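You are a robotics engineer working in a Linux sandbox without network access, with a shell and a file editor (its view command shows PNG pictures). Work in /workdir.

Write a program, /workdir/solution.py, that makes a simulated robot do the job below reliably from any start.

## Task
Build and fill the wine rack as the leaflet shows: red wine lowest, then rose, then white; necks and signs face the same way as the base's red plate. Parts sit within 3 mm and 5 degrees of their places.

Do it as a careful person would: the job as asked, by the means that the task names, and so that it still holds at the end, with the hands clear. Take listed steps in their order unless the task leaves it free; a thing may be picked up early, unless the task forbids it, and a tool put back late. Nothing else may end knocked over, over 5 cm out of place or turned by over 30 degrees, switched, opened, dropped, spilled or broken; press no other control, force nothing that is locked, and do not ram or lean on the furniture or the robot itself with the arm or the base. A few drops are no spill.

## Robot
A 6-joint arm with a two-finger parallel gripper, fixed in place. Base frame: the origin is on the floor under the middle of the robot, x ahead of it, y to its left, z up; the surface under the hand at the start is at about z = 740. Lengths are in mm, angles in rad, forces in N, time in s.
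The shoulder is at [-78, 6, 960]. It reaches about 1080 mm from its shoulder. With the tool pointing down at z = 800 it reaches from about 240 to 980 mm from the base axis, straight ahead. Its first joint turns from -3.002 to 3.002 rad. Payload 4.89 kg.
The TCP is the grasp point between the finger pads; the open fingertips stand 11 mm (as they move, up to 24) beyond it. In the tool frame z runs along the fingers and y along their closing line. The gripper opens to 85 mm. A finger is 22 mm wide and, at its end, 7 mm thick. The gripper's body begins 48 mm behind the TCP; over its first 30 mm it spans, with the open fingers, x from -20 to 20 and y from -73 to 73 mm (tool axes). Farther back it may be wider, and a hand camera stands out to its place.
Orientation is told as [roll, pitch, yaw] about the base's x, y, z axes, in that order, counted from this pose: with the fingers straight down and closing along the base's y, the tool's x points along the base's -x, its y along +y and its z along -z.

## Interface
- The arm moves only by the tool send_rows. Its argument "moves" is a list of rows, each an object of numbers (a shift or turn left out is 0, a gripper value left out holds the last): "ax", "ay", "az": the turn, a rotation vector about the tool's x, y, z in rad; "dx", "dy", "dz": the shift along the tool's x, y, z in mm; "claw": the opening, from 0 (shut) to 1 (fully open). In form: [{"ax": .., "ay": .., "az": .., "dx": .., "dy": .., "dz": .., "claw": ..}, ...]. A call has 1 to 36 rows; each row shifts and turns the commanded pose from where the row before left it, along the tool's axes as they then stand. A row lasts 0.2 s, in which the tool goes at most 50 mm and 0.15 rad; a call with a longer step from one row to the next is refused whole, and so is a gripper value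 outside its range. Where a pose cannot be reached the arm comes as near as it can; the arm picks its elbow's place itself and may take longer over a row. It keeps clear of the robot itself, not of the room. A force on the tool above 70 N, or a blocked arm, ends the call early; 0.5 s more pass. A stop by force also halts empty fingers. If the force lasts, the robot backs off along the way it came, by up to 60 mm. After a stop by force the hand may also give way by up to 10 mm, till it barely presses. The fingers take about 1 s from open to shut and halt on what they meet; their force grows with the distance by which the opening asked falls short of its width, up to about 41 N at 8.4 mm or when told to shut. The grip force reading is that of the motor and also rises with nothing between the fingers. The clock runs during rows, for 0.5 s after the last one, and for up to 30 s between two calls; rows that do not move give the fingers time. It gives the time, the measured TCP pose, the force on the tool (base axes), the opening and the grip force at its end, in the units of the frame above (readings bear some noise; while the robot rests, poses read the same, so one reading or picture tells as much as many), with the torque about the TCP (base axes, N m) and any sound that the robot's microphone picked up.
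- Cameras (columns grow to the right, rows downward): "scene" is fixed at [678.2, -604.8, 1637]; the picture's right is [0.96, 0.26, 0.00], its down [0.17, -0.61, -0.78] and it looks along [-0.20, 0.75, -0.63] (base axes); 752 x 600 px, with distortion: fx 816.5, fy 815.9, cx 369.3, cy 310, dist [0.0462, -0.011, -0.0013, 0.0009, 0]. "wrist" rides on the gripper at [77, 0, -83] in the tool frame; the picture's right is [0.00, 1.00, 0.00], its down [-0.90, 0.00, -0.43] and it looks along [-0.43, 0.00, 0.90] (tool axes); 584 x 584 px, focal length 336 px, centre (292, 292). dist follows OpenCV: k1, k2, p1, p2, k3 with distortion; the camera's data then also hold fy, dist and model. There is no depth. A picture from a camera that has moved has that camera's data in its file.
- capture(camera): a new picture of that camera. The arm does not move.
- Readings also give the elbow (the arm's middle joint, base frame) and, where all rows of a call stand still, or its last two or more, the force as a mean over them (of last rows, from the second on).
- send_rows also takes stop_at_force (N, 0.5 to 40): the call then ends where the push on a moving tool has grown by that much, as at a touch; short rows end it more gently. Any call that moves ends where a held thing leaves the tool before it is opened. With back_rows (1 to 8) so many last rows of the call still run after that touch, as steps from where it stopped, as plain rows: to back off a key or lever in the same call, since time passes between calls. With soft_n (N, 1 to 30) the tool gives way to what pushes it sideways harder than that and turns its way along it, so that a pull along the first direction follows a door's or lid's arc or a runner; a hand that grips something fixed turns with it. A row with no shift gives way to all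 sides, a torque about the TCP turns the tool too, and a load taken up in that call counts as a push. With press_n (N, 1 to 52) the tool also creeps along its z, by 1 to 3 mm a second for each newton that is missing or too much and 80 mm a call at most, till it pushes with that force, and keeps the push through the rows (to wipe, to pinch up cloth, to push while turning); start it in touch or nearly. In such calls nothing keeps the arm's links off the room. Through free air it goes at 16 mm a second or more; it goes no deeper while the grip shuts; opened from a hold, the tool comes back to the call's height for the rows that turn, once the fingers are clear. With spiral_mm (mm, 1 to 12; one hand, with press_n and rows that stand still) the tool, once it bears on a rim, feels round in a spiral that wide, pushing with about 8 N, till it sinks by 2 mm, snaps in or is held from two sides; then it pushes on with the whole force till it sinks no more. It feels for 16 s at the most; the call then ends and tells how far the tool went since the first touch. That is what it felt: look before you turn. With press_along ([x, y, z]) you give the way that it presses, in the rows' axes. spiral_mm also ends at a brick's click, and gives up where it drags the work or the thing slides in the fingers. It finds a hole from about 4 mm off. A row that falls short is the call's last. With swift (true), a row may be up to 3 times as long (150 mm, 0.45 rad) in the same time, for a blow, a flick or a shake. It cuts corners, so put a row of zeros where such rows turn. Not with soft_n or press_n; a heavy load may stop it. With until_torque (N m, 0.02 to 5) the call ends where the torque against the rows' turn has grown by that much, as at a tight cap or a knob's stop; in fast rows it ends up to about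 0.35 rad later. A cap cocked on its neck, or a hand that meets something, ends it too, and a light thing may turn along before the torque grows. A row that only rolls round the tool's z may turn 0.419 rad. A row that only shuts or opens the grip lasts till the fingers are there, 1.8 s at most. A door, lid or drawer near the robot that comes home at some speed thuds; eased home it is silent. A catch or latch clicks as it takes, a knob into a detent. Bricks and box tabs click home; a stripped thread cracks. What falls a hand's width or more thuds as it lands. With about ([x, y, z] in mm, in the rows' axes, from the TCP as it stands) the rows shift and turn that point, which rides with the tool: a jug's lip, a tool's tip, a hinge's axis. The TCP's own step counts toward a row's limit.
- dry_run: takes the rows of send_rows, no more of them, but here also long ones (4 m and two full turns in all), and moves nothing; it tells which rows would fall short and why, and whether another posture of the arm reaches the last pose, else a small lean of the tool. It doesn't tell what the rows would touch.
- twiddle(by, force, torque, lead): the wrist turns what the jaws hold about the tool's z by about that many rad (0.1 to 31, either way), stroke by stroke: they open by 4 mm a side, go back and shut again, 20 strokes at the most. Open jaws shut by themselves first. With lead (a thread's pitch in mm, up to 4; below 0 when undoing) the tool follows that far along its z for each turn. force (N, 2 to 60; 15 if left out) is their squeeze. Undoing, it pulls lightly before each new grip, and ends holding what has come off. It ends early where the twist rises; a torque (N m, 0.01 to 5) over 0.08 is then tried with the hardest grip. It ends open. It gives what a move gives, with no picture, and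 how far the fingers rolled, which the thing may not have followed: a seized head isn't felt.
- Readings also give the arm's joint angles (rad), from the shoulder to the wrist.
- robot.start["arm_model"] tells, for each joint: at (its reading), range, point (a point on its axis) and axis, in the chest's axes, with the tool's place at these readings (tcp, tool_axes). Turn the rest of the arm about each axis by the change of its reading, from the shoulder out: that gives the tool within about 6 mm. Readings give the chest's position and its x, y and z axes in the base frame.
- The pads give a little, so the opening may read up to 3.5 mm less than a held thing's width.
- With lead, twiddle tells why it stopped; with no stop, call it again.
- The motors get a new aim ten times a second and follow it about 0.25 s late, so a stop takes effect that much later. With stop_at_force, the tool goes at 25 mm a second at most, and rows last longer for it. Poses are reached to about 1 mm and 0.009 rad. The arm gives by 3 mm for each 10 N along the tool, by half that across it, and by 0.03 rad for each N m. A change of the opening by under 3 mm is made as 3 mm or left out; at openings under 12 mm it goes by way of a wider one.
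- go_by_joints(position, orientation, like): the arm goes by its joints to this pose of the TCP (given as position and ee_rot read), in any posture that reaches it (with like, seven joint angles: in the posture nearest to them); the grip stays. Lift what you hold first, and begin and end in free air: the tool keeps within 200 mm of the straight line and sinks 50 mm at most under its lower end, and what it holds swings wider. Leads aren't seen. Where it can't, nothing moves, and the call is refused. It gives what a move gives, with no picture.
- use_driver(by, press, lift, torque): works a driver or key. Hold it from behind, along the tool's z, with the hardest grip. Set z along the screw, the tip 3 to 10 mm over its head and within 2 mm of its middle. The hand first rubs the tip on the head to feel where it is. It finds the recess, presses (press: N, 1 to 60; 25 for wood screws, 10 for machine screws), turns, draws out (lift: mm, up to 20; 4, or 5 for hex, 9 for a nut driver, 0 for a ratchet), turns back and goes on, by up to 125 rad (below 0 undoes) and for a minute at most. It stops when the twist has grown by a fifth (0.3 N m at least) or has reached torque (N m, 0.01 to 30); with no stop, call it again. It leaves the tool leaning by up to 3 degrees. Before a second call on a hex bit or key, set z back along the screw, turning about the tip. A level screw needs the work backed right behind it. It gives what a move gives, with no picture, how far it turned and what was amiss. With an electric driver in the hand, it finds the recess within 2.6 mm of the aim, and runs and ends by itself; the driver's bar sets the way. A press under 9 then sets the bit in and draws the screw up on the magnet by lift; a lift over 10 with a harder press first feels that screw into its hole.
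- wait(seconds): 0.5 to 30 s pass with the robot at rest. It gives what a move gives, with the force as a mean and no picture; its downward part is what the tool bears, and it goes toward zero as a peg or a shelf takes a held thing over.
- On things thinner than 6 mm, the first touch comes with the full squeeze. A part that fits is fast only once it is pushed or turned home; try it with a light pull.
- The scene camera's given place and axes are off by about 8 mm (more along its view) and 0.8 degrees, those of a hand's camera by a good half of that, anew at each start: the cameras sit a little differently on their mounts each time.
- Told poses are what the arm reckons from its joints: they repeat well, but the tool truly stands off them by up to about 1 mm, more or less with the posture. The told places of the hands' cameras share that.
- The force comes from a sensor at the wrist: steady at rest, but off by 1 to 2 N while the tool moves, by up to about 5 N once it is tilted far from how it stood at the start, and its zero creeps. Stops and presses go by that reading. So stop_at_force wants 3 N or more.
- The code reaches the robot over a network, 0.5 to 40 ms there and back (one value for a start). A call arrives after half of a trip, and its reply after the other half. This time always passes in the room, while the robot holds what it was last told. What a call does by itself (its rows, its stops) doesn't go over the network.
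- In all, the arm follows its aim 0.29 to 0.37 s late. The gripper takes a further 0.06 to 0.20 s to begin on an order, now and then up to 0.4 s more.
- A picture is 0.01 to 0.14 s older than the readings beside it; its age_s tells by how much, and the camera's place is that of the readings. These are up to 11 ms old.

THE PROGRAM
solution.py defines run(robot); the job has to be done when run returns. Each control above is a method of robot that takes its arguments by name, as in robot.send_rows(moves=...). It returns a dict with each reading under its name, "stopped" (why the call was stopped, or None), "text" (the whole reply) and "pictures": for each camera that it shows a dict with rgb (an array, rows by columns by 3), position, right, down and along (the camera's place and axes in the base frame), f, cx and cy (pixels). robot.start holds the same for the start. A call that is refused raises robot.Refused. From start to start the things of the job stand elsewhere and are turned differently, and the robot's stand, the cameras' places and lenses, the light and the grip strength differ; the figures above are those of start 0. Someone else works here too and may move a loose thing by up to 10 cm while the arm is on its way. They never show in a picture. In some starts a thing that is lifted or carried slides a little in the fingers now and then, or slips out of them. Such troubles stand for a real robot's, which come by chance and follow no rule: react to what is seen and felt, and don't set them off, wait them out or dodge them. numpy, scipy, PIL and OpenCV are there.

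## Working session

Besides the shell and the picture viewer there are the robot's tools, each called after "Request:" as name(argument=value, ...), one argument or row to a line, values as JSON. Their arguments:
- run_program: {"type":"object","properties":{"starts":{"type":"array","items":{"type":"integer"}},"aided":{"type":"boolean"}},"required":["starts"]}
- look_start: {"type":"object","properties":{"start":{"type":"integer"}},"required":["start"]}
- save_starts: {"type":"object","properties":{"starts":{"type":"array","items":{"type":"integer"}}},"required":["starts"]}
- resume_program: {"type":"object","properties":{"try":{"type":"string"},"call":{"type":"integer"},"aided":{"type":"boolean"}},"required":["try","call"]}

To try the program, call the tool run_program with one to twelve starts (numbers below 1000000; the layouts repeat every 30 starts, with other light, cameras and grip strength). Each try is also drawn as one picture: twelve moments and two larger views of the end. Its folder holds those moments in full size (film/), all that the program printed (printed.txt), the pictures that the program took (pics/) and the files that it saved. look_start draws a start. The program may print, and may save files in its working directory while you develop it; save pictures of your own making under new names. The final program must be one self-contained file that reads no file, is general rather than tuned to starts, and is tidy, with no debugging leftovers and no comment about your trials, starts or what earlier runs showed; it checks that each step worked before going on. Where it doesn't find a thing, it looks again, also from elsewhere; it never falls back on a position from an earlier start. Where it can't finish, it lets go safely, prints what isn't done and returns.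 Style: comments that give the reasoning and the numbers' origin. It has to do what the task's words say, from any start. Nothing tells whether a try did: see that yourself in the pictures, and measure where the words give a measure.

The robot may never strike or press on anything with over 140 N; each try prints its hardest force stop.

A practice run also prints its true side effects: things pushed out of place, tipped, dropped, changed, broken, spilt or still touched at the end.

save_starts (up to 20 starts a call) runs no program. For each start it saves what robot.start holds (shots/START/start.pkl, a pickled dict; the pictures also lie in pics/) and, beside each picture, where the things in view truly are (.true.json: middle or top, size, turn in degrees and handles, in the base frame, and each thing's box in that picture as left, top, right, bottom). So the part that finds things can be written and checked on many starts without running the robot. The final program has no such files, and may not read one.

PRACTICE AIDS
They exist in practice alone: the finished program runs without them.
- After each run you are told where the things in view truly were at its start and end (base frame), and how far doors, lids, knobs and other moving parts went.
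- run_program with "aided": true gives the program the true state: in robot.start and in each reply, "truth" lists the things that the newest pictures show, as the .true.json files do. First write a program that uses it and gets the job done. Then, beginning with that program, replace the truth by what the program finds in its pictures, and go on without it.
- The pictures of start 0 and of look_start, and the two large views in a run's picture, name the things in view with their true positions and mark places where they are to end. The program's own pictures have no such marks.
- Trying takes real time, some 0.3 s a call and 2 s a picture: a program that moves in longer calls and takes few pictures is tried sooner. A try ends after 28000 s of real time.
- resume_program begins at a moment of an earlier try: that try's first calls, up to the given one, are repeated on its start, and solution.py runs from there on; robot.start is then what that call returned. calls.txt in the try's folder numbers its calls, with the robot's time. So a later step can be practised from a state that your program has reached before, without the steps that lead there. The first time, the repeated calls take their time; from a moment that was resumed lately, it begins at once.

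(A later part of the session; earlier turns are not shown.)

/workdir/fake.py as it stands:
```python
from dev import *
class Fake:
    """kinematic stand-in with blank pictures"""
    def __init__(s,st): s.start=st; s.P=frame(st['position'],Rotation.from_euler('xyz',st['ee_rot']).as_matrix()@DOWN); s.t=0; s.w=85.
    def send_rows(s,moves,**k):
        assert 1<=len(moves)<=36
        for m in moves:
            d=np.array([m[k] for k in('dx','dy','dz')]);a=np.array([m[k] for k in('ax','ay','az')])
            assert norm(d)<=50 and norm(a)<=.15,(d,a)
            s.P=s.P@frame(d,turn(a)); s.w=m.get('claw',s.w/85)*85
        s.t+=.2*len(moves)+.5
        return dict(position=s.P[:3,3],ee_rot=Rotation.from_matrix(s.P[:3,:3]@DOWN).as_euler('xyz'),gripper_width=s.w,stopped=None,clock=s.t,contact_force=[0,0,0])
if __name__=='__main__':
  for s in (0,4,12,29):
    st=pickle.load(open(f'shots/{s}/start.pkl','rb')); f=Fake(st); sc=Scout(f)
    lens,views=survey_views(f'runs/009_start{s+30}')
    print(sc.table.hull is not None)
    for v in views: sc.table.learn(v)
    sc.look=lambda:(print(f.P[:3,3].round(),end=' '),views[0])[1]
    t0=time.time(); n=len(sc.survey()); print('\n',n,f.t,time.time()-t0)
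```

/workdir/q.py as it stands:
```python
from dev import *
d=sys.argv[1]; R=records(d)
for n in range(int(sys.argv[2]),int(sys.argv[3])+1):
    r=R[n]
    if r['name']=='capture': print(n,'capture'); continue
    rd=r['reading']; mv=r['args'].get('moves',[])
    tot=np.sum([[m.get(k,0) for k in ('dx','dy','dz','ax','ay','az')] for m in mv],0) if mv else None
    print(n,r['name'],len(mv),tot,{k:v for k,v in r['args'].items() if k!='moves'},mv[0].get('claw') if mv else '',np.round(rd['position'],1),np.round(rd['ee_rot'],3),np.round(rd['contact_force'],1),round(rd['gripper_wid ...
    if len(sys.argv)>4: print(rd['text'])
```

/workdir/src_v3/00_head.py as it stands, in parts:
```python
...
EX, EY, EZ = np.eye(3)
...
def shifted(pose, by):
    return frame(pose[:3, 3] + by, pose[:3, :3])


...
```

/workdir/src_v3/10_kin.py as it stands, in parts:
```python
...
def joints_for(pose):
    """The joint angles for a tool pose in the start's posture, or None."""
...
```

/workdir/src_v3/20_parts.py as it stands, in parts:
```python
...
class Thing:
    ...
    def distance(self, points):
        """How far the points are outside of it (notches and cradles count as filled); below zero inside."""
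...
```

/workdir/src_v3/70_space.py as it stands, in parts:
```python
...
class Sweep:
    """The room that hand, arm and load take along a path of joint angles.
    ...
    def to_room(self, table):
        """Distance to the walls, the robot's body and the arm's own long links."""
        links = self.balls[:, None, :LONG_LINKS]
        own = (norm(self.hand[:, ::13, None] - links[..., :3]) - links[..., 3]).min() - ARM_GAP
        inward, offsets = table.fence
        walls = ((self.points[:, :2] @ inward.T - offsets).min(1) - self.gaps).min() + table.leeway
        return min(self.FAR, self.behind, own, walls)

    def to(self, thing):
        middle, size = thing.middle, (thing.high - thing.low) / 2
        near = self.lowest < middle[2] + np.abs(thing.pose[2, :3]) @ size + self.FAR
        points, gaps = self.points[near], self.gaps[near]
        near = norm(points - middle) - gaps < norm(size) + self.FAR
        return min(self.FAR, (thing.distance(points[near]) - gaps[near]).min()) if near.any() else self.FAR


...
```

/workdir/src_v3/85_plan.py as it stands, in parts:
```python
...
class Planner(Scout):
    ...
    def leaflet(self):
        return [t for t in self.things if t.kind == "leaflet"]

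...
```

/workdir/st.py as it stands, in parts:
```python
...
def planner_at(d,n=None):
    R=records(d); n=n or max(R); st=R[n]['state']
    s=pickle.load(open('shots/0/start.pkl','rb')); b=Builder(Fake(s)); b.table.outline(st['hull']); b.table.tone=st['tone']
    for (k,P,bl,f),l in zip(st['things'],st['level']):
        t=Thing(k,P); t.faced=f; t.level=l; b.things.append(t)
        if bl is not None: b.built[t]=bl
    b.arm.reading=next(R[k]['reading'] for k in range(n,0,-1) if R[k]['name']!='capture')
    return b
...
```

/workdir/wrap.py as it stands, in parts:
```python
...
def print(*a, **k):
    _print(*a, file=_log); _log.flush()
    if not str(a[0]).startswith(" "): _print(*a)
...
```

```bash
cd /workdir && cat /tmp/bash_jobs.1000/cfc1d509acdf/stdout; ls runs/023_start160; cat runs/023_start160/printed.txt | tail -5; cat src/85_plan*
```

```text
from fake import *
import t10
def planner_at(d,n=None):
    R=records(d); n=n or max(R); st=R[n]['state']
    s=pickle.load(open('shots/0/start.pkl','rb')); b=Builder(Fake(s)); b.table.outline(st['hull']); b.table.tone=st['tone']
    for (k,P,bl,f),l in zip(st['things'],st['level']):
        t=Thing(k,P); t.faced=f; t.level=l; b.things.append(t)
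        if bl is not None: b.built[t]=bl
    b.arm.reading=next(R[k]['reading'] for k in range(n,0,-1) if R[k]['name']!='capture')
    return b
if __name__=='__main__':
    b=planner_at(sys.argv[1],int(sys.argv[2]) if len(sys.argv)>2 else None)
    t0=time.time(); m=b.choose(b.steps_left()); print(time.time()-t0,m.cost,m.part and m.part.kind,m.grasp,m.goal)
    if m.cost<np.inf: print(m.part.pose)
    print(t10.sim(b))
calls.txt
film
film.png
log.txt
pics
printed.txt
rec.pkl
solution.py
Stopped, as no side board can be brought to its place. Not done: side board, side board, oak rail, dark rail, rose wine, rose wine, side board, side board, oak rail, dark rail, white wine, white wine, side board, side board, black sign, red sign.
real s 313 cpu 53
# ---------------------------------------------------------------- the leaflet

LEVEL_PITCH, RAIL_Z, BOARD_Z, BOTTLE_Z = 78.0, 24.0, 48.0, 72.0  # from the notches' and cradles' depths
BOTTLE_FOOT_Y = 102.0  # measured in the leaflet's drawing from above


def leaflet_steps(base):
    """The kinds of part in their order, each with its place in the base's axes (front is -y).

    Of two like parts the farther goes first, so that the hand need not reach over the other.
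    """
    far = 1.0 if base.pose[:3, 0] @ (base.middle - HUB) > 0 else -1.0
    steps = []
    for level, wine in enumerate(WINES):
        z = level * LEVEL_PITCH
        steps += [("oak rail", level_frame(0, RAIL_Y, z + RAIL_Z, 0)),
                  ("dark rail", level_frame(0, -RAIL_Y, z + RAIL_Z, 0))]
        steps += [(wine, frame((side * CRADLE_X, BOTTLE_FOOT_Y, z + BOTTLE_Z), turn(EX * np.pi / 2)))
                  for side in (far, -far)]
        steps += [("side board", level_frame(side * BOARD_X, 0, z + BOARD_Z, np.pi / 2)) for side in (far, -far)]
    top = len(WINES) * LEVEL_PITCH + RAIL_Z
    return steps + [("black sign", level_frame(0, RAIL_Y, top, 0)), ("red sign", level_frame(0, -RAIL_Y, top, 0))]


# ---------------------------------------------------------------- grasps

BACK = 85.0  # the empty hand comes in from this far along its fingers
LEAVE = 45.0  # and draws back this far after letting go
HOVER = 34.0  # a part is measured this high over its place; the deepest joint overlaps by 20 mm
# `pose` is the tool's in the part's axes as the hand comes in, `held` once the pads have squared the part.
Grasp = collections.namedtuple("Grasp", "cost pose held opening width")


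def pinch(cost, centre, axes, opening, width, roll=0.0):
    """A grasp with the pads' working middle, 12 mm beyond the TCP, at this point."""
    rolled = turn(EX * roll) @ axes
    return Grasp(cost, frame(centre - 12 * rolled[:, 2], rolled), frame(centre - 12 * axes[:, 2], axes), opening, width)


def turned(grasp, by):
    return grasp._replace(pose=by @ grasp.pose, held=by @ grasp.held)


def top_grasps(thing):
    """Across a bar's thickness, from above, with the camera toward -x: it sees about 95 mm along the bar."""
    if "sign" in thing.kind:  # a sign has no notch on top, so its end must show
        places = [(-30, 0), (-48, 1), (-66, 3)]
    elif thing.kind == "side board":
        places = [(0, 0), (-25, 1), (12, 1)]
    else:  # a rail is full height only between its cradles and beside its notches
        places = [(0, 0), (-70, 4)]
    # Beyond the reach of the upright hand it leans over the bar, which then tips into the pads.
    styles = [(10, 29, 0, 0), (4, 23, 0, 2.5)] + [
        (7, (THICK + 24 * np.sin(roll)) / np.cos(roll) + 9, side * roll, 4 + 10 * roll)
        for roll in np.radians([12, 22, 32, 40]) for side in (-1, 1)]
    for (x, extra), lean, (deep, opening, roll, odd) in itertools.product(
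            places, np.radians([0, 15, -15, 30, -30, 45, -45]), styles):
        if roll == 0 or abs(lean) < 0.3:
            yield pinch(extra + odd + 4 * abs(lean), np.array([x, 0, thing.high[2] - deep]),
                        turn(EY * lean) @ DOWN, opening, THICK, roll)


def under_grasps(thing):
    """For a bar that has landed upside down."""
    return [turned(grasp, upside_down(thing)) for grasp in top_grasps(thing)]


def side_grasps(thing):
    """Across the height of a bar that lies on its side, where both of its edges are straight.

    The fingertips' lowest corner stays 3 mm short of the far face, or more where the bar leans.
    """
    places = {"side board": (25, 72)}.get(thing.kind, (35, 66, 108) if "sign" in thing.kind else (72, 108))
    height, sideways = thing.high[2], np.array([EX, EZ, -EY]).T
    for x, lean, spin, (reach, spare, odd) in itertools.product(
            (0, *places, *np.negative(places)), np.radians([0, 22, -22, 45, -45]), (0, np.pi),
            ((5, 13, 0), (5, 7, 1.5), (1, 8, 2.5), (-2, 7, 4))):
        axes = turn(EZ * lean) @ sideways @ turn(EZ * spin)
        tip = (reach - 11 * abs(np.sin(lean))) / np.cos(lean)
        centre = np.array([x, 0, height / 2]) + (tip + 12 - fingertip(height)) * axes[:, 2]
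        if abs(lean) < 0.5 or reach > 0:
            yield pinch(abs(x) / 30 + odd, centre, axes, height + spare, height)


def body_grasps(_):
    """Across a bottle's body near its centre of weight, at an angle to its axis.

    The steeper the angle, the higher the grasp must be for the palm to pass the shoulder.
    The camera is on the side where the bottle slants away from it.
    """
    for (angle, z, cost), (opening, odd) in itertools.product(
            [(90, 80, 0), (76, 84, 0.2), (62, 88, 0.4), (53, 96, 1.2), (45, 100, 2), (104, 76, 0.5), (118, 72, 1)],
            [(74, 0), (60, 3)]):
        for spin in [0] * (angle <= 90) + [np.pi] * (angle >= 90):
            axes = turn(-EY * np.radians(angle)) @ DOWN @ turn(EZ * spin)
            yield pinch(cost + odd, z * EZ + 9 * axes[:, 2], axes, opening, 2 * BOTTLE_R)


def cap_grasps(_):
    """Only to move a standing bottle, whose weight then hangs below the pads.

    The arm reaches farthest with the hand about 65 degrees off the vertical, and with the fingertips.
    """
    for angle, short in itertools.product(np.radians([0, 15, 30, 45, 60, 70]), (0, 6)):
        axes = turn(-EY * angle) @ DOWN
        yield pinch(3 * angle + short / 3, 166 * EZ - short * axes[:, 2], axes, 50, 2 * CAP_R)


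def cleat_grasps(_):
    """On a cleat of the base, with the fingertips 3 mm over its plate."""
    for y, lean, yaw in itertools.product((0, 25, -25), np.radians([0, 20, -20]), (np.pi / 2, -np.pi / 2)):
        yield pinch(abs(y) / 25 + 4 * abs(lean), np.array([BOARD_X, y, PLATE + 15 + 10 * abs(lean)]),
                    turn(EZ * yaw) @ turn(EY * lean) @ DOWN, 30, THICK)


@functools.lru_cache(maxsize=None)
def grasps(kind, *families):
    """These families' grasps, or those that can set a part in the rack; the best first."""
    thing, found = Thing(kind, np.eye(4)), []
    for family in families or [body_grasps if thing.is_bottle else top_grasps]:
        for grasp in family(thing):
            points, gaps = hand_points(round(grasp.width))
            if thing.distance(apply(grasp.held, points[gaps > PAD_GAP])).min() > 0:  # only the pads may touch
                found += [grasp, turned(grasp, HALF_TURN)] if "sign" in kind else [grasp]
    return sorted(found, key=lambda grasp: grasp.cost)


def alike(thing):
    """The turns about its own z that leave a part as it was."""
    if thing.is_bottle:
        return [frame(axes=turn(EZ * angle)) for angle in np.radians(np.arange(0, 360, 12))]
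    return [np.eye(4)] if "sign" in thing.kind else [np.eye(4), HALF_TURN]


# A way to rest on the table: the moves that the rack is then still away, the part's
# own direction that points up, the grasps that bring it there and those that lead on.
Rest = collections.namedtuple("Rest", "moves up grasps onward")


def rests(kind):
    """A fallen bar can't be set upright in one go, as a finger would be under it. With the hand
    slanted along it, it is stood on its end; there a slanted grasp across its thickness is free."""
    final = grasps(kind)
    handy = [grasp for grasp in final if grasp.cost < 2.5]
    if kind in WINES:
        return [Rest(1, -EX, final, handy), Rest(2, EZ, grasps(kind, cap_grasps), handy + grasps(kind, cap_grasps))]

    def slanted(options):
        return [grasp for grasp in options if abs(grasp.held[0, 2]) > 0.6 and grasp.cost < 4.5]

    side, under = grasps(kind, side_grasps), grasps(kind, under_grasps)
    signs = (1, -1) if "sign" in kind else (1,)
    return ([Rest(1, EZ, final, handy)]
            + [Rest(2, sign * EX, grasps(kind, side_grasps, under_grasps), slanted(final)) for sign in signs]
            + [Rest(3, sign * EY, side, slanted(side)) for sign in signs] + [Rest(3, -EZ, under, slanted(under))])


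def backed(tool, by):
    return shifted(tool, -by * tool[:3, 2])


def release_opening(width):
    return width + 11


# ---------------------------------------------------------------- choosing the next move

# A stretch of a move: its cost, the loose things in its way, and the room that it needs.
Leg = collections.namedtuple("Leg", "cost blockers sweep")
NO_LEG = Leg(np.inf, [], None)
# A part's move to a goal pose; `place` is set if that is in the rack.
Move = collections.namedtuple("Move", "cost part grasp goal place legs", defaults=(None,) * 4 + ((),))
NO_MOVE = Move(np.inf)
DETOUR = 9.0  # the cost of an extra move, on the scale on which a 15 degree lean costs 1


def cheapest(moves):
    return min([NO_MOVE, *moves], key=lambda move: move.cost)


class Track:
    """The room that a thing needs as it is slid over the table, with some to spare."""

    def __init__(self, thing, by, spare):
        shares = np.linspace(0, 1, int(norm(by) / 20) + 2)[1:]
        self.points = np.vstack([apply(thing.pose, load_points(thing.kind)) + share * by for share in shares])
        self.spare = spare

    def to(self, thing):
        return thing.distance(self.points).min() - self.spare


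class Planner(Scout):
    """Chooses what to move next, by which grasp, and where to."""

    def __init__(self, robot):
        super().__init__(robot)
        self.shunned = []  # tool poses that were tried and failed
        self.in_reach = {}  # parts that the full rack leaves within reach, with the pose checked

    @property
    def leaflet(self):
        return [t for t in self.things if t.kind == "leaflet"]

    @property
    def fixed(self):
        return self.rack + self.leaflet

    @property
    def loose(self):
        fixed = self.fixed
        return [t for t in self.things if t not in fixed]

    def steps_done(self):
        """For each step of the leaflet, the part that sits at its place, or None."""
        return [next((part for part, taken in self.built.items() if np.allclose(place, taken)), None)
                for _, place in leaflet_steps(self.base)]

    def steps_left(self):
        return [step for step, part in zip(leaflet_steps(self.base), self.steps_done()) if not part]

    def leg(self, tool, back, opening, part, fixed, loose, margin=0.0):
        """The cost of coming to a tool pose along the fingers and leaving it upward, or the reverse."""
        if tool[2, 2] > 0.02 or any(np.all(np.less(gap(tool, other), (6, 0.1))) for other in self.shunned):
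            return NO_LEG
        along = straight(tool, -back * tool[:3, 2])
        up = along and straight(tool, HOVER * EZ)
        if not up:
            return NO_LEG
        path = along + up[1:]
        sweep = Sweep(path, opening)
        room = sweep.to_room(self.table) if sweep.lowest.min() > self.table.z else -1.0
        for thing in fixed:
            room = room if room < margin or thing is part else min(room, sweep.to(thing))
        if room < margin:
            return NO_LEG
        rooms = {thing: sweep.to(thing) for thing in loose if thing is not part}
        blockers = [thing for thing in rooms if rooms[thing] < 0]
        room = min([room] + [r for r in rooms.values() if r >= 0])
        tight = max(0, 9 - room) / 3 + max(0, self.table.z + 4 - sweep.lowest.min()) / 4
        return Leg(tight + max(map(strain, path)) + DETOUR * len(blockers), blockers, sweep)

    def best_put(self, part, goal, held, width, fixed, loose):
        """The best leg to set a part at the goal, and the turn of the part that it takes."""
        best = (NO_LEG, None)
        for spin in alike(part):
            tool = goal @ spin @ held
            uneven = 4 * abs(tool[2, 1])  # a level grip lets go evenly
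            if uneven < best[0].cost:
                leg = self.leg(tool, LEAVE, release_opening(width), part, fixed, loose)
                if leg.cost + uneven < best[0].cost:
                    best = (leg._replace(cost=leg.cost + uneven), spin)
        return best

    def best_pick(self, part, grasp, fixed, loose, margin=0.0):
        """The best leg to take a part by a grasp, and that grasp as turned for it."""
        best = (NO_LEG, None)
        for spin in alike(part):
            tool = part.pose @ spin @ grasp.pose
            uneven = 4 * abs(tool[2, 1]) * part.is_bottle
            if uneven < best[0].cost:
                leg = self.leg(tool, BACK, grasp.opening, part, fixed, loose, margin)
                if leg.cost + uneven < best[0].cost:
                    best = (leg._replace(cost=leg.cost + uneven), turned(grasp, spin))
        return best

    def best_move(self, parts, goal, options, picks=None):
        """The cheapest move of one of the parts to the goal; `picks` keeps results for further goals."""
        best, fixed, loose, picks = NO_MOVE, self.fixed, self.loose, {} if picks is None else picks
        points = apply(goal, load_points(parts[0].kind))
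        there = [t for t in loose if t.distance(points).min() < 3]
        hindering = {part: over(part, loose) + [t for t in there if t is not part]
                     for part in parts if not over(part, fixed)}
        for (k, grasp), part in itertools.product(enumerate(options), hindering):
            # What the rack would shut off is used up first.
            bias = grasp.cost + (2.0 if part in self.in_reach else 0.0) + DETOUR * len(hindering[part])
            if bias >= best.cost:
                continue
            if (k, part) not in picks:
                picks[k, part] = self.best_pick(part, grasp, fixed, loose)
            pick, chosen = picks[k, part]
            if bias + pick.cost < best.cost:
                put, _ = self.best_put(part, goal, grasp.held, grasp.width, fixed, loose)
                if bias + pick.cost + put.cost < best.cost:
                    legs = pick._replace(blockers=hindering[part] + pick.blockers), put
                    best = Move(bias + pick.cost + put.cost, part, chosen, goal, None, legs)
        return best

    def can_take(self, part, options, obstacles, margin):
        """Whether a part can be taken by one of these grasps with so much room to spare."""
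        spins = alike(part)[::2 if part.is_bottle and part.upright else 1]
        return not over(part, obstacles) and any(
            self.leg(part.pose @ spin @ grasp.pose, BACK, grasp.opening, part, obstacles, [], margin).cost < 4
            for grasp in options for spin in spins)

    def fixed_after(self, steps):
        return self.fixed + [Thing(kind, self.base.pose @ place) for kind, place in steps]

    def free_spots(self, part, up):
        """Poses on the table for a part with this side up, the roomiest and handiest first."""
        low, cell = self.table.hull.min(0), 10.0
        grid = np.dstack(np.meshgrid(*map(np.arange, low, self.table.hull.max(0), (cell, cell)), indexing="ij"))
        points = np.dstack([grid, np.full(grid.shape[:2], self.table.z + 15)])
        inside = np.array([self.table.inside(p) for p in grid.reshape(-1, 2)]).reshape(grid.shape[:2])
        # Keep well off the edge, over which a thing could roll or topple, and off the growing rack.
        clear = np.min([inside - (10 if up[2] else 60)] + [t.distance(points) - (45 if t is self.base else 0)
                                                           for t in self.things if t is not part], 0)
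        yaws = [0.0] if part.is_bottle and up[2] else np.radians(np.arange(0, 360, 30))
        centres = grid[::3, ::3].reshape(-1, 2)
        reach = norm(centres - HUB[:2])
        scored = []
        for yaw in yaws:
            pose = level_frame(0, 0, self.table.z, yaw) @ part.resting(up)
            cells = np.round((centres[:, None] + apply(pose, load_points(part.kind))[:, :2] - low) / cell).astype(int)
            room = clear[tuple(np.clip(cells, 0, np.array(clear.shape) - 1).transpose(2, 0, 1))].min(1)
            score = np.minimum(room, 90) - 0.15 * np.abs(reach - 620)
            score[(room < 24) | (reach < 380) | (reach > 900)] = -np.inf
            for _ in range(12 if len(yaws) > 1 else 40):
                k = score.argmax()
                if score[k] > -np.inf:
                    scored.append((score[k], shifted(pose, [*centres[k], 0])))
                    score[norm(centres - centres[k]) < 65] = -np.inf
        return [pose for _, pose in sorted(scored, key=lambda item: -item[0])]

    def move_aside(self, part, rest, good):
        """A move of the part to a rest on a free spot of which `good` approves."""
        best, picks, tried = NO_MOVE, {}, 0
        if part.is_bottle and rest.up[2] and not part.upright:  # it would swing round in a grip on its cap
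            return NO_MOVE
        for count, spot in enumerate(self.free_spots(part, rest.up)):
            move = self.best_move([part], spot, rest.grasps, picks)
            if all(pick.cost == np.inf for pick, _ in picks.values()):
                break
            if move.cost < best.cost - 1 and good(Thing(part.kind, spot)):
                best = move
            tried += best.cost < np.inf
            if tried > 12 or (tried > 5 and not best.legs[1].blockers) or count > 80:
                break
        return best

    def stow(self, part, steps, sweeps=()):
        """A move of the part to where it is out of these sweeps' way and stays within reach.

        It stands upright there if it can; a bar is not left on its end.
        """
        full = self.fixed_after(steps)
        ways = rests(part.kind)[::-1] if part.is_bottle else [rest for rest in rests(part.kind) if not rest.up[0]]
        for rest in ways:
            move = self.move_aside(part, rest, lambda thing: all(sweep.to(thing) > 10 for sweep in sweeps)
                                   and self.can_take(thing, rest.onward, full, 10))
            if move.cost < np.inf:
                return move
        return NO_MOVE

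    def detour(self, parts, goal, best):
        """A move on the table after which a part allows a grasp that its place needs, if that beats `best`."""
        fixed, loose, kind = self.fixed, self.loose, parts[0].kind
        finals = [(grasp.cost + self.best_put(parts[0], goal, grasp.held, grasp.width, fixed, [])[0].cost, grasp)
                  for grasp in grasps(kind)]
        least = min(cost for cost, _ in finals)
        handy = [grasp for cost, grasp in finals if cost < least + 3]
        for rest, part in itertools.product(rests(kind), parts):
            others = fixed + [t for t in loose if t is not part]
            onward = handy if rest.moves == 1 else grasps(kind) if part.is_bottle else rest.onward
            if least + rest.moves * DETOUR < best.cost:
                move = self.move_aside(part, rest, lambda thing: self.can_take(thing, onward, others, 3))
                best = cheapest([best, move._replace(cost=move.cost + least + rest.moves * DETOUR)])
        return best

    def base_move(self, steps):
        """The shortest drag of the base that brings all its places within reach, if they are not."""
        base, loose, leaflet = self.base, self.loose, self.leaflet
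        upper = [(Thing(kind, np.eye(4)), place) for kind, place in steps[-8:] if kind not in WINES]

        def serves(pose):
            return all(any(grasp.cost + self.best_put(part, pose @ place, grasp.held, THICK, leaflet, [])[0].cost < 5
                           for grasp in grasps(part.kind) if grasp.cost < 4) for part, place in upper[::-1])

        best = NO_MOVE
        for angle in [] if serves(base.pose) else bearing(base.middle) + np.radians([0, 20, -20, 40, -40, 60, -60]):
            way = -np.array([np.cos(angle), np.sin(angle), 0])
            far = next((d for d in range(25, 351, 25) if serves(shifted(base.pose, d * way))), None)
            if far is None or min(map(self.table.inside, base.corners() + far * way)) < 20:
                continue
            track, goal = Track(base, far * way, 10), shifted(base.pose, far * way)
            if any(track.to(t) < 0 for t in leaflet):
                continue
            slide = Leg(far / 50, [t for t in loose if track.to(t) < 0], track)
            for grasp in grasps("base", cleat_grasps):
                bias = slide.cost + DETOUR * len(slide.blockers) + grasp.cost
                if bias < best.cost:
                    pick, chosen = self.best_pick(base, grasp, leaflet, loose)
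                    put = self.leg(goal @ chosen.held, LEAVE, grasp.opening, base, leaflet, loose) if chosen else NO_LEG
                    best = cheapest([best, Move(bias + pick.cost + put.cost, base, chosen, goal, None, (pick, put, slide))])
        return best

    def shoves(self, part):
        """Pushes with the shut fingers on a part's end, which free it from a neighbour too close for a grasp."""
        axis, others = 2 if part.is_bottle else 0, [t for t in self.things if t is not part]
        options = [grasp for rest in rests(part.kind) for grasp in rest.grasps]
        if abs(part.pose[2, axis]) > 0.3 or part.moves > 5 or self.can_take(part, options, others, 0):
            return
        firm = [t for t in others if t in self.fixed or t.is_bottle]  # loose bars may be nudged
        top, half = part.corners()[:, 2].max(), (part.high - part.low)[axis] / 2
        for far, sign in itertools.product((75, 115, 155), (1, -1)):
            way = sign * unit(part.pose[:3, axis] * [1, 1, 0])
            there, track = Thing(part.kind, shifted(part.pose, far * way)), Track(part, far * way, -2)
            if (min(map(self.table.inside, there.corners())) < 20 or any(track.to(t) < 0 for t in firm)
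                    or not self.can_take(there, options, others, 3)):
                continue
            for aside, spin, tip in itertools.product((0, 4, -4), (0, np.pi), (part.middle[2] - 4, top - 12)):
                x, y, _ = part.middle - (half + 16) * way + aside * np.cross(EZ, way)  # 5 mm short of touching
                start = frame((x, y, max(tip, self.table.z + 4) + fingertip(0)),
                              turn(EZ * (np.arctan2(way[1], way[0]) + spin)) @ DOWN)
                path, leg = straight(start, far * way), self.leg(start, BACK, 0, None, self.things, [])
                if path and leg.cost < np.inf and all(Sweep(path, 0).to(t) > 0 for t in firm):
                    nudged = sum(min(track.to(t), Sweep(path, 0).to(t)) < 0 for t in others)
                    grasp = Grasp(0, inverse(part.pose) @ start, None, 1, 0)
                    yield Move(leg.cost + far / 50 + abs(aside) / 4 + 4 * nudged, part, grasp, there.pose)

    def endangered(self, steps):
        """The later parts that the next step would put out of reach."""
        for part in self.loose:
            if part in self.in_reach and gap(self.in_reach[part], part.pose)[0] < 5:
                continue
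            self.in_reach.pop(part, None)
            options = [grasp for rest in rests(part.kind) for grasp in rest.grasps if rest.up[0] or rest.up[2] > 0]
            if part.is_bottle and not part.upright:
                options = grasps(part.kind)
            last = max([k for k, step in enumerate(steps) if step[0] == part.kind], default=0)
            if self.can_take(part, options, self.fixed_after(steps[:last]), 5):
                self.in_reach[part] = part.pose
            elif (part.kind != steps[0][0] and not self.can_take(part, options, self.fixed_after(steps[:1]), 5)
                  and self.can_take(part, options, self.fixed, 0)):
                yield part

    def step_move(self, kind, place):
        """The move that does a step, or the first of several that lead there."""
        goal, parts = self.base.pose @ place, [t for t in self.loose if t.kind == kind]
        parts = [t for t in parts if over(self.base, [t]) or t.middle[2] > self.table.z + 125] or parts
        faced = [t for t in parts if t.faced]
        move = self.best_move(faced, goal, grasps(kind))._replace(place=place) if faced else NO_MOVE
        return self.detour(parts, goal, move) if move.cost > DETOUR + 2 else move

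    def next_move(self, steps):
        """The next move toward the first of these steps, which may be one that only clears the way."""
        move = NO_MOVE if self.built else self.base_move(steps)
        for part in list(self.endangered(steps)):
            move = move if move.cost < np.inf or part.moves > 3 else self.stow(part, steps)
        move = move if move.cost < np.inf else self.step_move(*steps[0])
        sweeps = []
        for _ in range(4):
            blockers = [thing for leg in move.legs for thing in leg.blockers]
            if not blockers:
                return move
            sweeps += [leg.sweep for leg in move.legs]
            move = self.stow(blockers[0], steps, sweeps)
        return NO_MOVE

    def slides(self, move):
        return move.part is self.base or not move.grasp.width

    def passable(self, move):
        """Whether the arm has ways to the part and, with it, to the goal; shuns the end to which it has none."""
        part, grasp = move.part, move.grasp
        pick = part.pose @ grasp.pose
        if not self.space.route(self.arm.pose, backed(pick, BACK), grasp.opening):
            self.shunned.append(pick)
            return False
        if self.slides(move):
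            return True
        _, spin = self.best_put(part, move.goal, grasp.held, grasp.width, self.fixed, self.loose)
        put = move.goal @ spin @ grasp.held
        space, load = Space(self.table, [t for t in self.things if t is not part]), (part, inverse(grasp.held))
        if space.route(shifted(pick, HOVER * EZ), shifted(put, HOVER * EZ), grasp.width, load):
            return True
        self.shunned.append(put if space.exits(shifted(pick, HOVER * EZ), grasp.width, load, 0.0) else pick)
        return False

    def choose(self, steps):
        """The next move for which the arm has a way. Only if there is none may the hand pass the table's edge."""
        for leeway in (0.0, 30.0, 70.0):
            self.table.leeway = leeway
            for _ in range(12):
                if any(t.kind == steps[0][0] for t in self.loose):
                    move = self.next_move(steps)
                else:  # it may be hidden under another
                    move = cheapest(self.stow(t, steps) for t in self.loose if not t.level)
                if move.cost == np.inf:
                    move = cheapest(shove for t in self.loose for shove in self.shoves(t))
                if move.cost == np.inf:
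                    break
                if self.passable(move):
                    return move
        return NO_MOVE
```

```bash
cd /workdir && kill -- -$(cat /tmp/bash_jobs.1000/cfc1d509acdf/pid); cat t10.py; tail -30 runs/023_start160/log.txt
```

```text
from fake import *
def setup(s):
    st=pickle.load(open(f'shots/{s%30}/start.pkl','rb')); b=Planner(Fake(st))
    T,hull,off=pickle.load(open(f'lay/{s}.pkl','rb')); b.things+=[Thing(k,p) for k,p in T]; b.table.outline(hull)
    tb=[t for t in true_things(s) if t.kind=='base'][0]; b.base.pose=tb.pose
    return b
def ab(k): return ''.join(w[0] for w in k.split()) if k!='rose wine' else 'pw'
def sim(b):
    t0=time.time(); out=[]; here=shifted(b.arm.pose,[0,0,1160-b.arm.pose[2,3]]); n=0; worst=0; gone=[]
    while True:
        b.arm.reading=dict(position=here[:3,3],ee_rot=Rotation.from_matrix(here[:3,:3]@DOWN).as_euler('xyz'),gripper_width=30,text="")
        steps=b.steps_left()
        if not steps: break
        if not any(t.kind==steps[0][0] for t in b.loose): t=Thing(steps[0][0],b.base.pose@steps[0][1]); b.things.append(t); b.built[t]=steps[0][1]; out.append('-'); continue
        tag=''; t1=time.time()
        k=len(b.shunned); m=b.choose(steps); k=len(b.shunned)-k; tag=(f'!{k}' if k else '')+('L' if b.table.leeway else '')
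        n+=1; worst=max(worst,time.time()-t1)
        if m.cost==np.inf or n>8:
            out.append(ab(steps[0][0])+'FAIL'+tag); part=[t for t in b.loose if t.kind==steps[0][0]][-1]; part.pose=b.base.pose@steps[0][1]; b.built[part]=steps[0][1]; n=0; continue
        part,g=m.part,m.grasp
        if not g.width: out.append(f'[{ab(part.kind)}>>{gap(part.pose,m.goal)[0]:.0f}]'); part.pose=m.goal; part.moves+=1; continue
        leg,sp=b.best_put(part,m.goal,g.held,g.width,b.fixed,b.loose)
        if part is b.base: sp=np.eye(4); tag+=f'({gap(part.pose,m.goal)[0]:.0f})'
        if g is None: part.pose=m.goal; part.level=True; out.append(f'[{ab(part.kind)}>{m.cost:.0f}]'); continue
        here=backed(m.goal@sp@g.held,LEAVE); part.pose=m.goal@sp; part.level=True; part.faced=True; part.moves+=1
        if m.place is not None: b.built[part]=m.place; n=0; out.append(f'{ab(part.kind)}{m.cost:.0f}{tag}')
        else: out.append(f'[{ab(part.kind)}{"" if part.upright else "_" if part.is_bottle else "xyv"[np.abs(part.pose[2,:3]).argmax()]}{m.cost:.0f}{tag}]')
    return ' '.join(out)+f' {time.time()-t0:.0f}s/{worst:.0f}'
if __name__=='__main__':
  for s in map(int,sys.argv[1:]):
    b=setup(s); print(s,round(norm(b.base.middle[:2]-HUB[:2])),sim(b),flush=True)
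   in hand [0.99] [0.03 0.22 1.08] [ 0.001  0.    -0.002]
   locate base 3 0.84 433.0 [0.049 0.001]
   off [-0.34  1.12  1.29] 0.0045
   down [ 0.44 -0.42 -1.39] [-1.4  2.1  4.3]
  # 92
   locate base 3 0.91 743.0 [0.112 0.   ]
   anchor [0.05 0.17 0.  ] 357
   locate red wine 1 0.62 155.0 [0.616 0.006]
   sits red wine True [-0.25 -0.5  -0.  ] 0.006
 == 3 red wine True t 200 cost 6.22 2 [-0.  1. -0.]
  # 94
   locate red wine 1 0.8 85.0 [0.676 0.015]
  # 96
   locate red wine 1 0.75 284.0 [0.082 0.018]
   gripped None 51.7 27.7 [ 2.3 -2.6  0.3] [0.593 0.006]
  # 102
   in hand [0.94] [ 1.18 -0.05  0.63] [-0.002 -0.026  0.002]
   locate base 4 0.82 322.0 [0.213 0.   ]
   off [-0.53  0.65 -1.09] 0.0269
  # 104 stopped: stopped in row 16: the force on the tool changed by as much as was asked; the commanded pose now lies on the row's line, as far along as the tool got
   down [ 0.03 -0.25  1.69] [-2.6  2.9  0.7]
  # 107
   locate base 4 0.81 453.0 [0.233 0.   ]
   anchor [-0.22  0.32  0.  ] 120
   locate red wine 1 0.89 202.0 [0.645 0.001]
   sits red wine True [-0.56 -0.04  0.  ] 0.001
   locate red wine 1 0.94 114.0 [1.469 0.014]
   sits red wine True [-0.4  -0.79 -0.  ] 0.014
Stopped, as no side board can be brought to its place. Not done: side board, side board, oak rail, dark rail, rose wine, rose wine, side board, side board, oak rail, dark rail, white wine, white wine, side board, side board, black sign, red sign.
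real s 313 cpu 53
```

View /workdir/runs/023_start160/film.png

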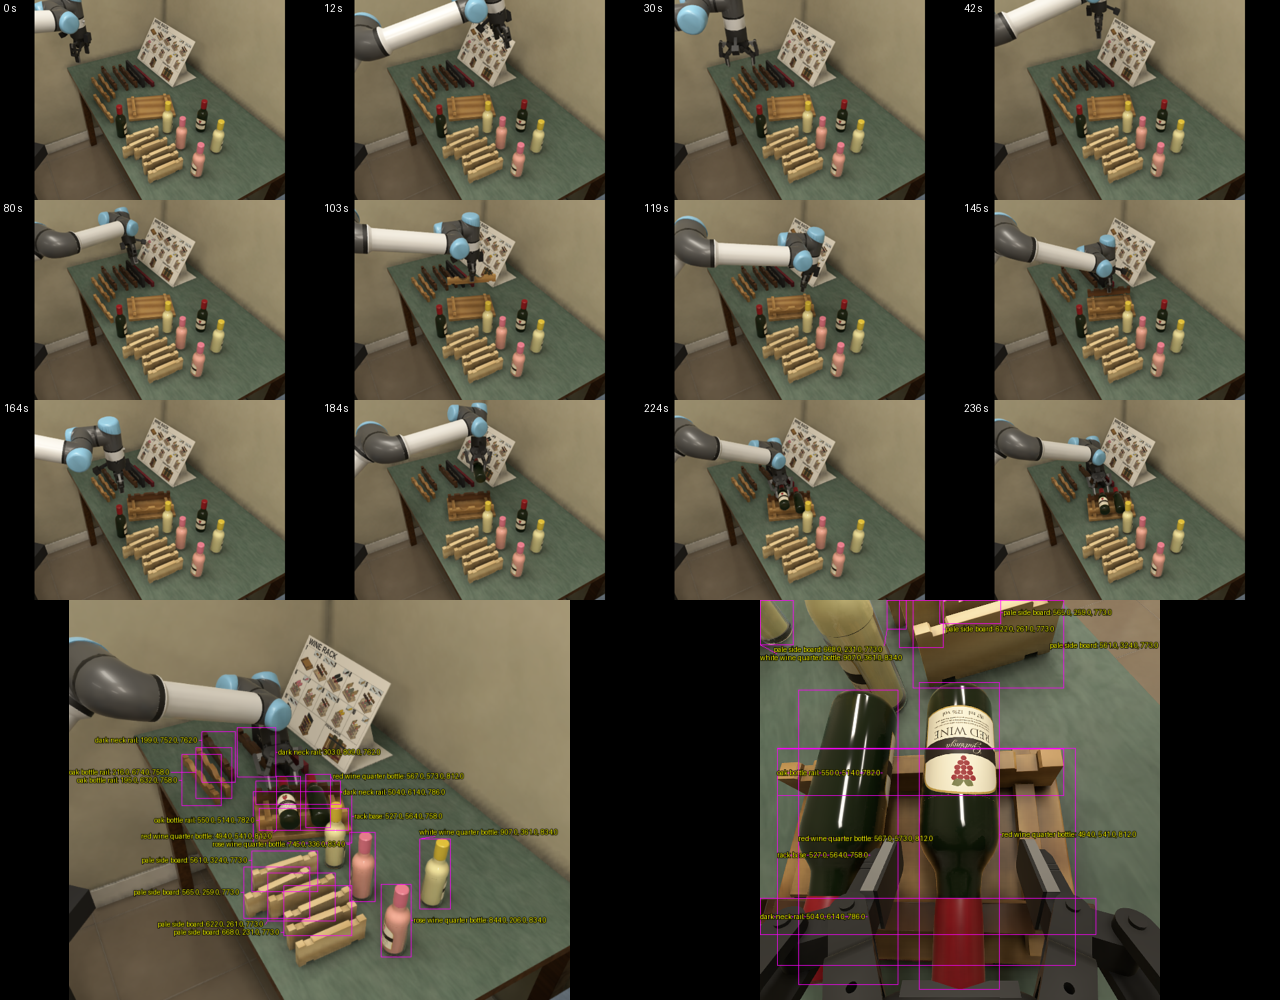

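```bash
cd /workdir && cat src/70_space* src/10_kin*; python q.py runs/023_start160 102 108
```

```text
# ---------------------------------------------------------------- keeping clear

CAMERA_BOXES = [((60, -20, -124), (98, 20, -82)), ((35, -12, -128), (62, 12, -100))]  # with its bracket
# Least distances to other things: they grow with the doubt about each shape.
PAD_GAP, HAND_GAP, ARM_GAP, TRAVEL_GAP = 1.5, 4.0, 10.0, 20.0


def box_points(low, high, pitch):
    axes = [np.linspace(a, b, int(np.ceil((b - a) / pitch)) + 1) for a, b in zip(low, high)]
    return np.array(list(itertools.product(*axes)))


@functools.lru_cache(maxsize=None)
def hand_points(opening):
    """Points of the hand, closer together than a part is thick, and the gap that each needs."""
    points = np.vstack([box_points(low, high, 15) for low, high in [*hand_boxes(opening), *CAMERA_BOXES]])
    return points, np.where(points[:, 2] > fingertip(opening) - 39, PAD_GAP, HAND_GAP)


@functools.lru_cache(maxsize=None)
def load_points(kind, pitch=16):
    """Points on a part, in its own axes."""
    thing = Thing(kind, np.eye(4))
    if not thing.is_bottle:
        return box_points(thing.low, thing.high, pitch)
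    z, angle = np.meshgrid(np.linspace(0, BOTTLE_LENGTH, 12), np.linspace(0, 2 * np.pi, 8, endpoint=False))
    radius = np.interp(z, *BOTTLE_SIDE.T)
    return np.dstack([radius * np.cos(angle), radius * np.sin(angle), z]).reshape(-1, 3)


def over(part, things):
    """Those of the things that keep a part from being lifted: it is raised past the deepest joint."""
    points = np.vstack([apply(part.pose, load_points(part.kind, 10)) + height * EZ for height in (25, 45)])
    return [t for t in things if t is not part and norm(t.middle - part.middle) < 350 and t.distance(points).min() < -2]


def arm_balls(q):
    """The tool's pose, and balls (centre, radius) that cover the links.

    The sizes are from side views. The forearm takes more room than it shows: it touches
    things like a cylinder of 58 mm radius that goes on for as much beyond the wrist's axis.
    """
    tool, elbow, end, first, second = arm_points(q)
    aside, along, ahead, axis = unit(first - end), unit(end - elbow), unit(second - first), tool[:3, 2]
    links = [(HUB + 138 * aside, elbow + 138 * aside, 58, 11), (elbow - 20 * aside, elbow + 160 * aside, 64, 4),
             (elbow + 7 * aside, end + 7 * aside, 59, 12), (end - 25 * aside, first, 45, 6),
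             (first - 25 * ahead, second, 45, 5), (second - 25 * axis, tool[:3, 3] - 112 * axis, 41, 7)]
    rim = end + 7 * aside + 38 * along + 39 * CIRCLE @ np.array([aside, np.cross(along, aside)])
    return tool, np.vstack([np.c_[np.linspace(a, b, count), np.full(count, radius)] for a, b, radius, count in links]
                           + [np.c_[rim, np.full(len(rim), 24)]])


CIRCLE = np.array([(np.cos(angle), np.sin(angle)) for angle in np.radians(np.arange(0, 360, 45))])
LONG_LINKS = 26  # the first balls, up to the forearm's end: the hand itself can run into these


def straight(pose, by, pitch=22.0):
    """Joint angles along a straight shift, or None where it is out of reach."""
    path = []
    for share in np.linspace(0, 1, int(norm(by) / pitch) + 2):
        q = joints_for(shifted(pose, share * by))
        if q is None or (path and np.abs(q - path[-1]).max() > 0.5):
            return None
        path.append(q)
    return path


class Sweep:
    """The room that hand, arm and load take along a path of joint angles.

    `load` is a held thing with its pose in the tool frame. Distances are told
    beyond the gaps above, and only up to FAR.
    """
    FAR = 25.0

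    def __init__(self, path, opening, load=None):
        tools, self.balls = map(np.array, zip(*map(arm_balls, path)))
        local, gaps = hand_points(round(opening))
        if load is not None:
            held = apply(load[1], load_points(load[0].kind))
            local, gaps = np.vstack([local, held]), np.r_[gaps, np.zeros(len(held))]
        self.hand = local @ tools[:, :3, :3].transpose(0, 2, 1) + tools[:, None, :3, 3]
        self.points = np.concatenate([self.hand, self.balls[..., :3]], 1).reshape(-1, 3)
        self.gaps = np.tile(np.r_[gaps, self.balls[0, :, 3] + ARM_GAP], len(path))
        self.lowest = self.points[:, 2] - self.gaps
        # By dry_run, the farther the arm turns to the left, the less its body lets it lean back.
        self.behind = min(UPPER_ARM * (q[1] + 0.5 - 0.26 * q[0]) for q in path)

    def to_room(self, table):
        """Distance to the walls, the robot's body and the arm's own long links."""
        links = self.balls[:, None, :LONG_LINKS]
        own = (norm(self.hand[:, ::13, None] - links[..., :3]) - links[..., 3]).min() - ARM_GAP
        inward, offsets = table.fence
        walls = ((self.points[:, :2] @ inward.T - offsets).min(1) - self.gaps).min() + table.leeway
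        return min(self.FAR, self.behind, own, walls)

    def to(self, thing):
        middle, size = thing.middle, (thing.high - thing.low) / 2
        near = self.lowest < middle[2] + np.abs(thing.pose[2, :3]) @ size + self.FAR
        points, gaps = self.points[near], self.gaps[near]
        near = norm(points - middle) - gaps < norm(size) + self.FAR
        return min(self.FAR, (thing.distance(points[near]) - gaps[near]).min()) if near.any() else self.FAR


class Space:
    """Ways for the arm past what stands on the table."""

    def __init__(self, table, things):
        self.table, self.things = table, things

    def room(self, path, opening, load=None, floor=0.0):
        """The least distance to anything; the hand and its load also keep `floor` above the table."""
        sweep = Sweep(path, opening, load)
        lowest = min(sweep.lowest.min(), sweep.hand[..., 2].min() - floor) - self.table.z
        return min([lowest, sweep.to_room(self.table)] + [sweep.to(thing) for thing in self.things])

    def exits(self, pose, opening, load, floor):
        """Ways from a pose straight up (or up and inward, where reach runs out) into free air."""
        here = joints_for(pose)
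        if here is None:
            return []
        allowed = min(0.0, self.room([here], opening, load)) - 1
        inward = -unit((pose[:3, 3] - HUB) * [1, 1, 0])
        ways, path = [], [here]
        for _ in range(10):
            if self.room(path[-1:], opening, load, floor) >= TRAVEL_GAP:
                ways.append(path)
            for step in (40 * EZ, 35 * EZ + 25 * inward, 25 * EZ + 45 * inward):
                more = straight(pose, step)
                if more and self.room(more, opening, load) >= allowed:
                    pose, path = shifted(pose, step), path + more[1:]
                    break
            else:
                break
        return ways

    def route(self, start, goal, opening, load=None, floors=(0.0,)):
        """Legs of poses from start to goal: up, across by the joints, and down. None if there is no way."""
        for floor in floors:
            pairs = itertools.product(self.exits(start, opening, load, floor), self.exits(goal, opening, load, floor))
            for up, down in sorted(pairs, key=lambda pair: len(pair[0]) ** 2 + len(pair[1]) ** 2):
                # These joint steps move no point of the hand by much over 30 mm.
                count = int(np.abs((down[-1] - up[-1]) / [0.04, 0.04, 0.06, 0.1, 0.1, 0.15]).max()) + 2
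                across = list(np.linspace(up[-1], down[-1], count))
                if all(self.room(across[k::3], opening, load, floor) >= TRAVEL_GAP - 1 for k in range(min(3, count))):
                    return [[arm_points(q)[0] for q in leg[1:]] for leg in (up, across, down[::-1]) if len(leg) > 1]
        return None


# ---------------------------------------------------------------- the arm's kinematics

DOWN = np.diag([-1.0, 1.0, -1.0])  # the tool's axes at ee_rot = 0
# Link sizes as robot.start["arm_model"] gives them: the first joint's axis at
# shoulder height, upper arm, forearm, the wrist's two offsets, wrist to TCP.
HUB = np.array([60.0, 0.0, 960.0])
UPPER_ARM, FOREARM, WRIST_ASIDE, WRIST_AHEAD, HAND_LENGTH = 425.0, 392.0, 134.0, 100.0, 242.0
# The joints' ranges, cut to where dry_run lets the arm pass its own body. The elbow also keeps
# off full stretch and the fifth joint off zero, where the arm would swing wildly for a small step.
JOINT_LOW = np.array([-1.25, -0.7, 0.15, 0.2, 0.35, -3.02])
JOINT_HIGH = np.array([2.15, 1.9, 2.7, 4.6, 2.54, 3.02])


def arm_points(q):
    """The tool's pose, and elbow, forearm's end and both wrist centres."""
    out = np.array([np.cos(q[0]), np.sin(q[0]), 0.0])
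    aside = np.array([-out[1], out[0], 0.0])
    elbow = HUB + UPPER_ARM * (np.sin(q[1]) * out + np.cos(q[1]) * EZ)
    end = elbow + FOREARM * (np.sin(q[1] + q[2]) * out + np.cos(q[1] + q[2]) * EZ)
    pitch = q[1] + q[2] - q[3]
    first = end + WRIST_ASIDE * aside
    second = first + WRIST_AHEAD * (np.cos(pitch) * out - np.sin(pitch) * EZ)
    axes = (turn(EZ * q[0]) @ turn(EY * pitch) @ turn(EX * (np.pi / 2 - q[4]))
            @ turn(-EZ * q[5]) @ DOWN)
    return frame(second + HAND_LENGTH * axes[:, 2], axes), elbow, end, first, second


def joints_for(pose):
    """The joint angles for a tool pose in the start's posture, or None."""
    axes = pose[:3, :3]
    wrist = pose[:3, 3] - HAND_LENGTH * axes[:, 2] - HUB
    radius = np.hypot(wrist[0], wrist[1])
    if radius < WRIST_ASIDE + 80:  # nearer, the hand would meet the arm's foot
        return None
    q0 = np.arctan2(wrist[1], wrist[0]) - np.arcsin(WRIST_ASIDE / radius)
    out = np.array([np.cos(q0), np.sin(q0), 0.0])
    ahead = unit(np.cross(axes[:, 2], [-out[1], out[0], 0.0]))
    pitch = np.arctan2(-ahead[2], ahead @ out)
    end = wrist - WRIST_AHEAD * ahead
    a, b = end @ out, end[2]
    bend = (a * a + b * b - UPPER_ARM ** 2 - FOREARM ** 2) / (2 * UPPER_ARM * FOREARM)
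    if abs(bend) > 1:
        return None
    q2 = np.arccos(bend)
    q1 = np.arctan2(a, b) - np.arctan2(FOREARM * np.sin(q2), UPPER_ARM + FOREARM * bend)
    q3 = wrap(q1 + q2 - pitch - 1.8) + 1.8
    rest = (turn(EZ * q0) @ turn(EY * pitch)).T @ axes @ DOWN
    q = np.array([q0, q1, q2, q3, np.pi / 2 - np.arctan2(-rest[1, 2], rest[2, 2]),
                  np.arctan2(rest[0, 1], rest[0, 0])])
    return q if np.all((q > JOINT_LOW) & (q < JOINT_HIGH)) else None


def strain(q):
    """A cost for joints near the ends of their ranges, where a small correction may be out of reach."""
    spare = np.minimum(q - JOINT_LOW, JOINT_HIGH - q)
    return np.maximum(1 - spare / 0.22, 0).sum() * 3 if spare.min() > 0.03 else np.inf


def bearing(point):
    """Direction of a point as seen from the arm's first axis."""
    return np.arctan2(point[1] - HUB[1], point[0] - HUB[0])


102 capture
103 send_rows 4 [-7.034  1.141  5.711  0.009  0.025 -0.003] {} None [488.9 548.3 840. ] [-0.152  0.81   1.89 ] [-2.5  2.2  0.2] 51.7 None [ 0.95  0.89  1.17  1.65  2.3  -0.85]
104 send_rows 16 [-21.685   2.475  20.878  -0.003   0.002   0.003] {'stop_at_force': 8.0} None [489.7 548.  815.5] [-0.154  0.806  1.887] [-2.6  2.9  0.7] 51.7 stopped in row 16: the force on the tool changed by as much as was asked; the commanded pose now lies on the row's line, as far along as the tool got [ 0.94  0.92  1.18  1.69  2.3  -0.85]
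105 send_rows 2 [0. 0. 0. 0. 0. 0.] {} 0.7411764705882353 [489.3 547.9 815. ] [-0.155  0.813  1.885] [-2.8  2.5  2.8] 63.1 None [ 0.95  0.92  1.18  1.68  2.3  -0.84]
106 send_rows 7 [ -0.   0. -45.   0.   0.   0.] {} None [473.  576.4 846. ] [-0.154  0.813  1.885] [-2.   2.1  2.2] 63.1 None [ 0.98  0.93  1.07  1.55  2.29 -0.8 ]
107 captureTraceback (most recent call last):
  File "/workdir/q.py", line 4, in <module>
    r=R[n]
      ~^^^
KeyError: 108
```

```bash
cd /workdir && cat > e6.py <<'E'
from st import *
b=planner_at('runs/023_start160')
pose=b.arm.pose; print(pose[:3,3],b.arm.joints,joints_for(pose))
def rep(path,op):
    s=Sweep(path,op); return dict(room=round(s.to_room(b.table),1),**{t.kind+str(i):round(s.to(t),1) for i,t in enumerate(b.things) if s.to(t)<24})
print(rep([joints_for(pose)],63))
for k in range(1,8):
    q=joints_for(shifted(pose,20*k*EZ)); print(k,q is not None and q.round(2),q is not None and rep([q],63))
print(b.leaflet[0].pose)
s=Sweep([joints_for(shifted(pose,60*EZ))],63); d=b.leaflet[0].distance(s.points)-s.gaps; print(d.argmin(),len(s.points),s.points[d.argmin()])
E
python e6.py
```

```text
[473.  576.4 846. ] [ 0.984  0.927  1.068  1.548  2.288 -0.798] [ 0.985  0.927  1.068  1.548  2.289 -0.797]
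{'room': 18.9, 'dark rail19': 21.5, 'red wine21': 16.3}
1 [ 0.98  0.91  1.05  1.51  2.29 -0.8 ] {'room': 18.1}
2 [ 0.98  0.89  1.04  1.48  2.29 -0.8 ] {'room': 17.3}
3 [ 0.98  0.87  1.02  1.44  2.29 -0.8 ] {'room': 16.4}
4 [ 0.98  0.85  0.99  1.4   2.29 -0.8 ] {'room': 15.4}
5 [ 0.98  0.84  0.97  1.36  2.29 -0.8 ] {'room': 14.4}
6 [ 0.98  0.83  0.94  1.31  2.29 -0.8 ] {'room': 13.4}
7 [ 0.98  0.82  0.9   1.27  2.29 -0.8 ] {'room': 12.2}
[[  0.764   0.645  -0.    436.855]
 [ -0.645   0.764   0.    925.877]
 [  0.     -0.      1.    740.   ]
 [  0.      0.      0.      1.   ]]
383 858 [513.516 639.438 931.607]
```

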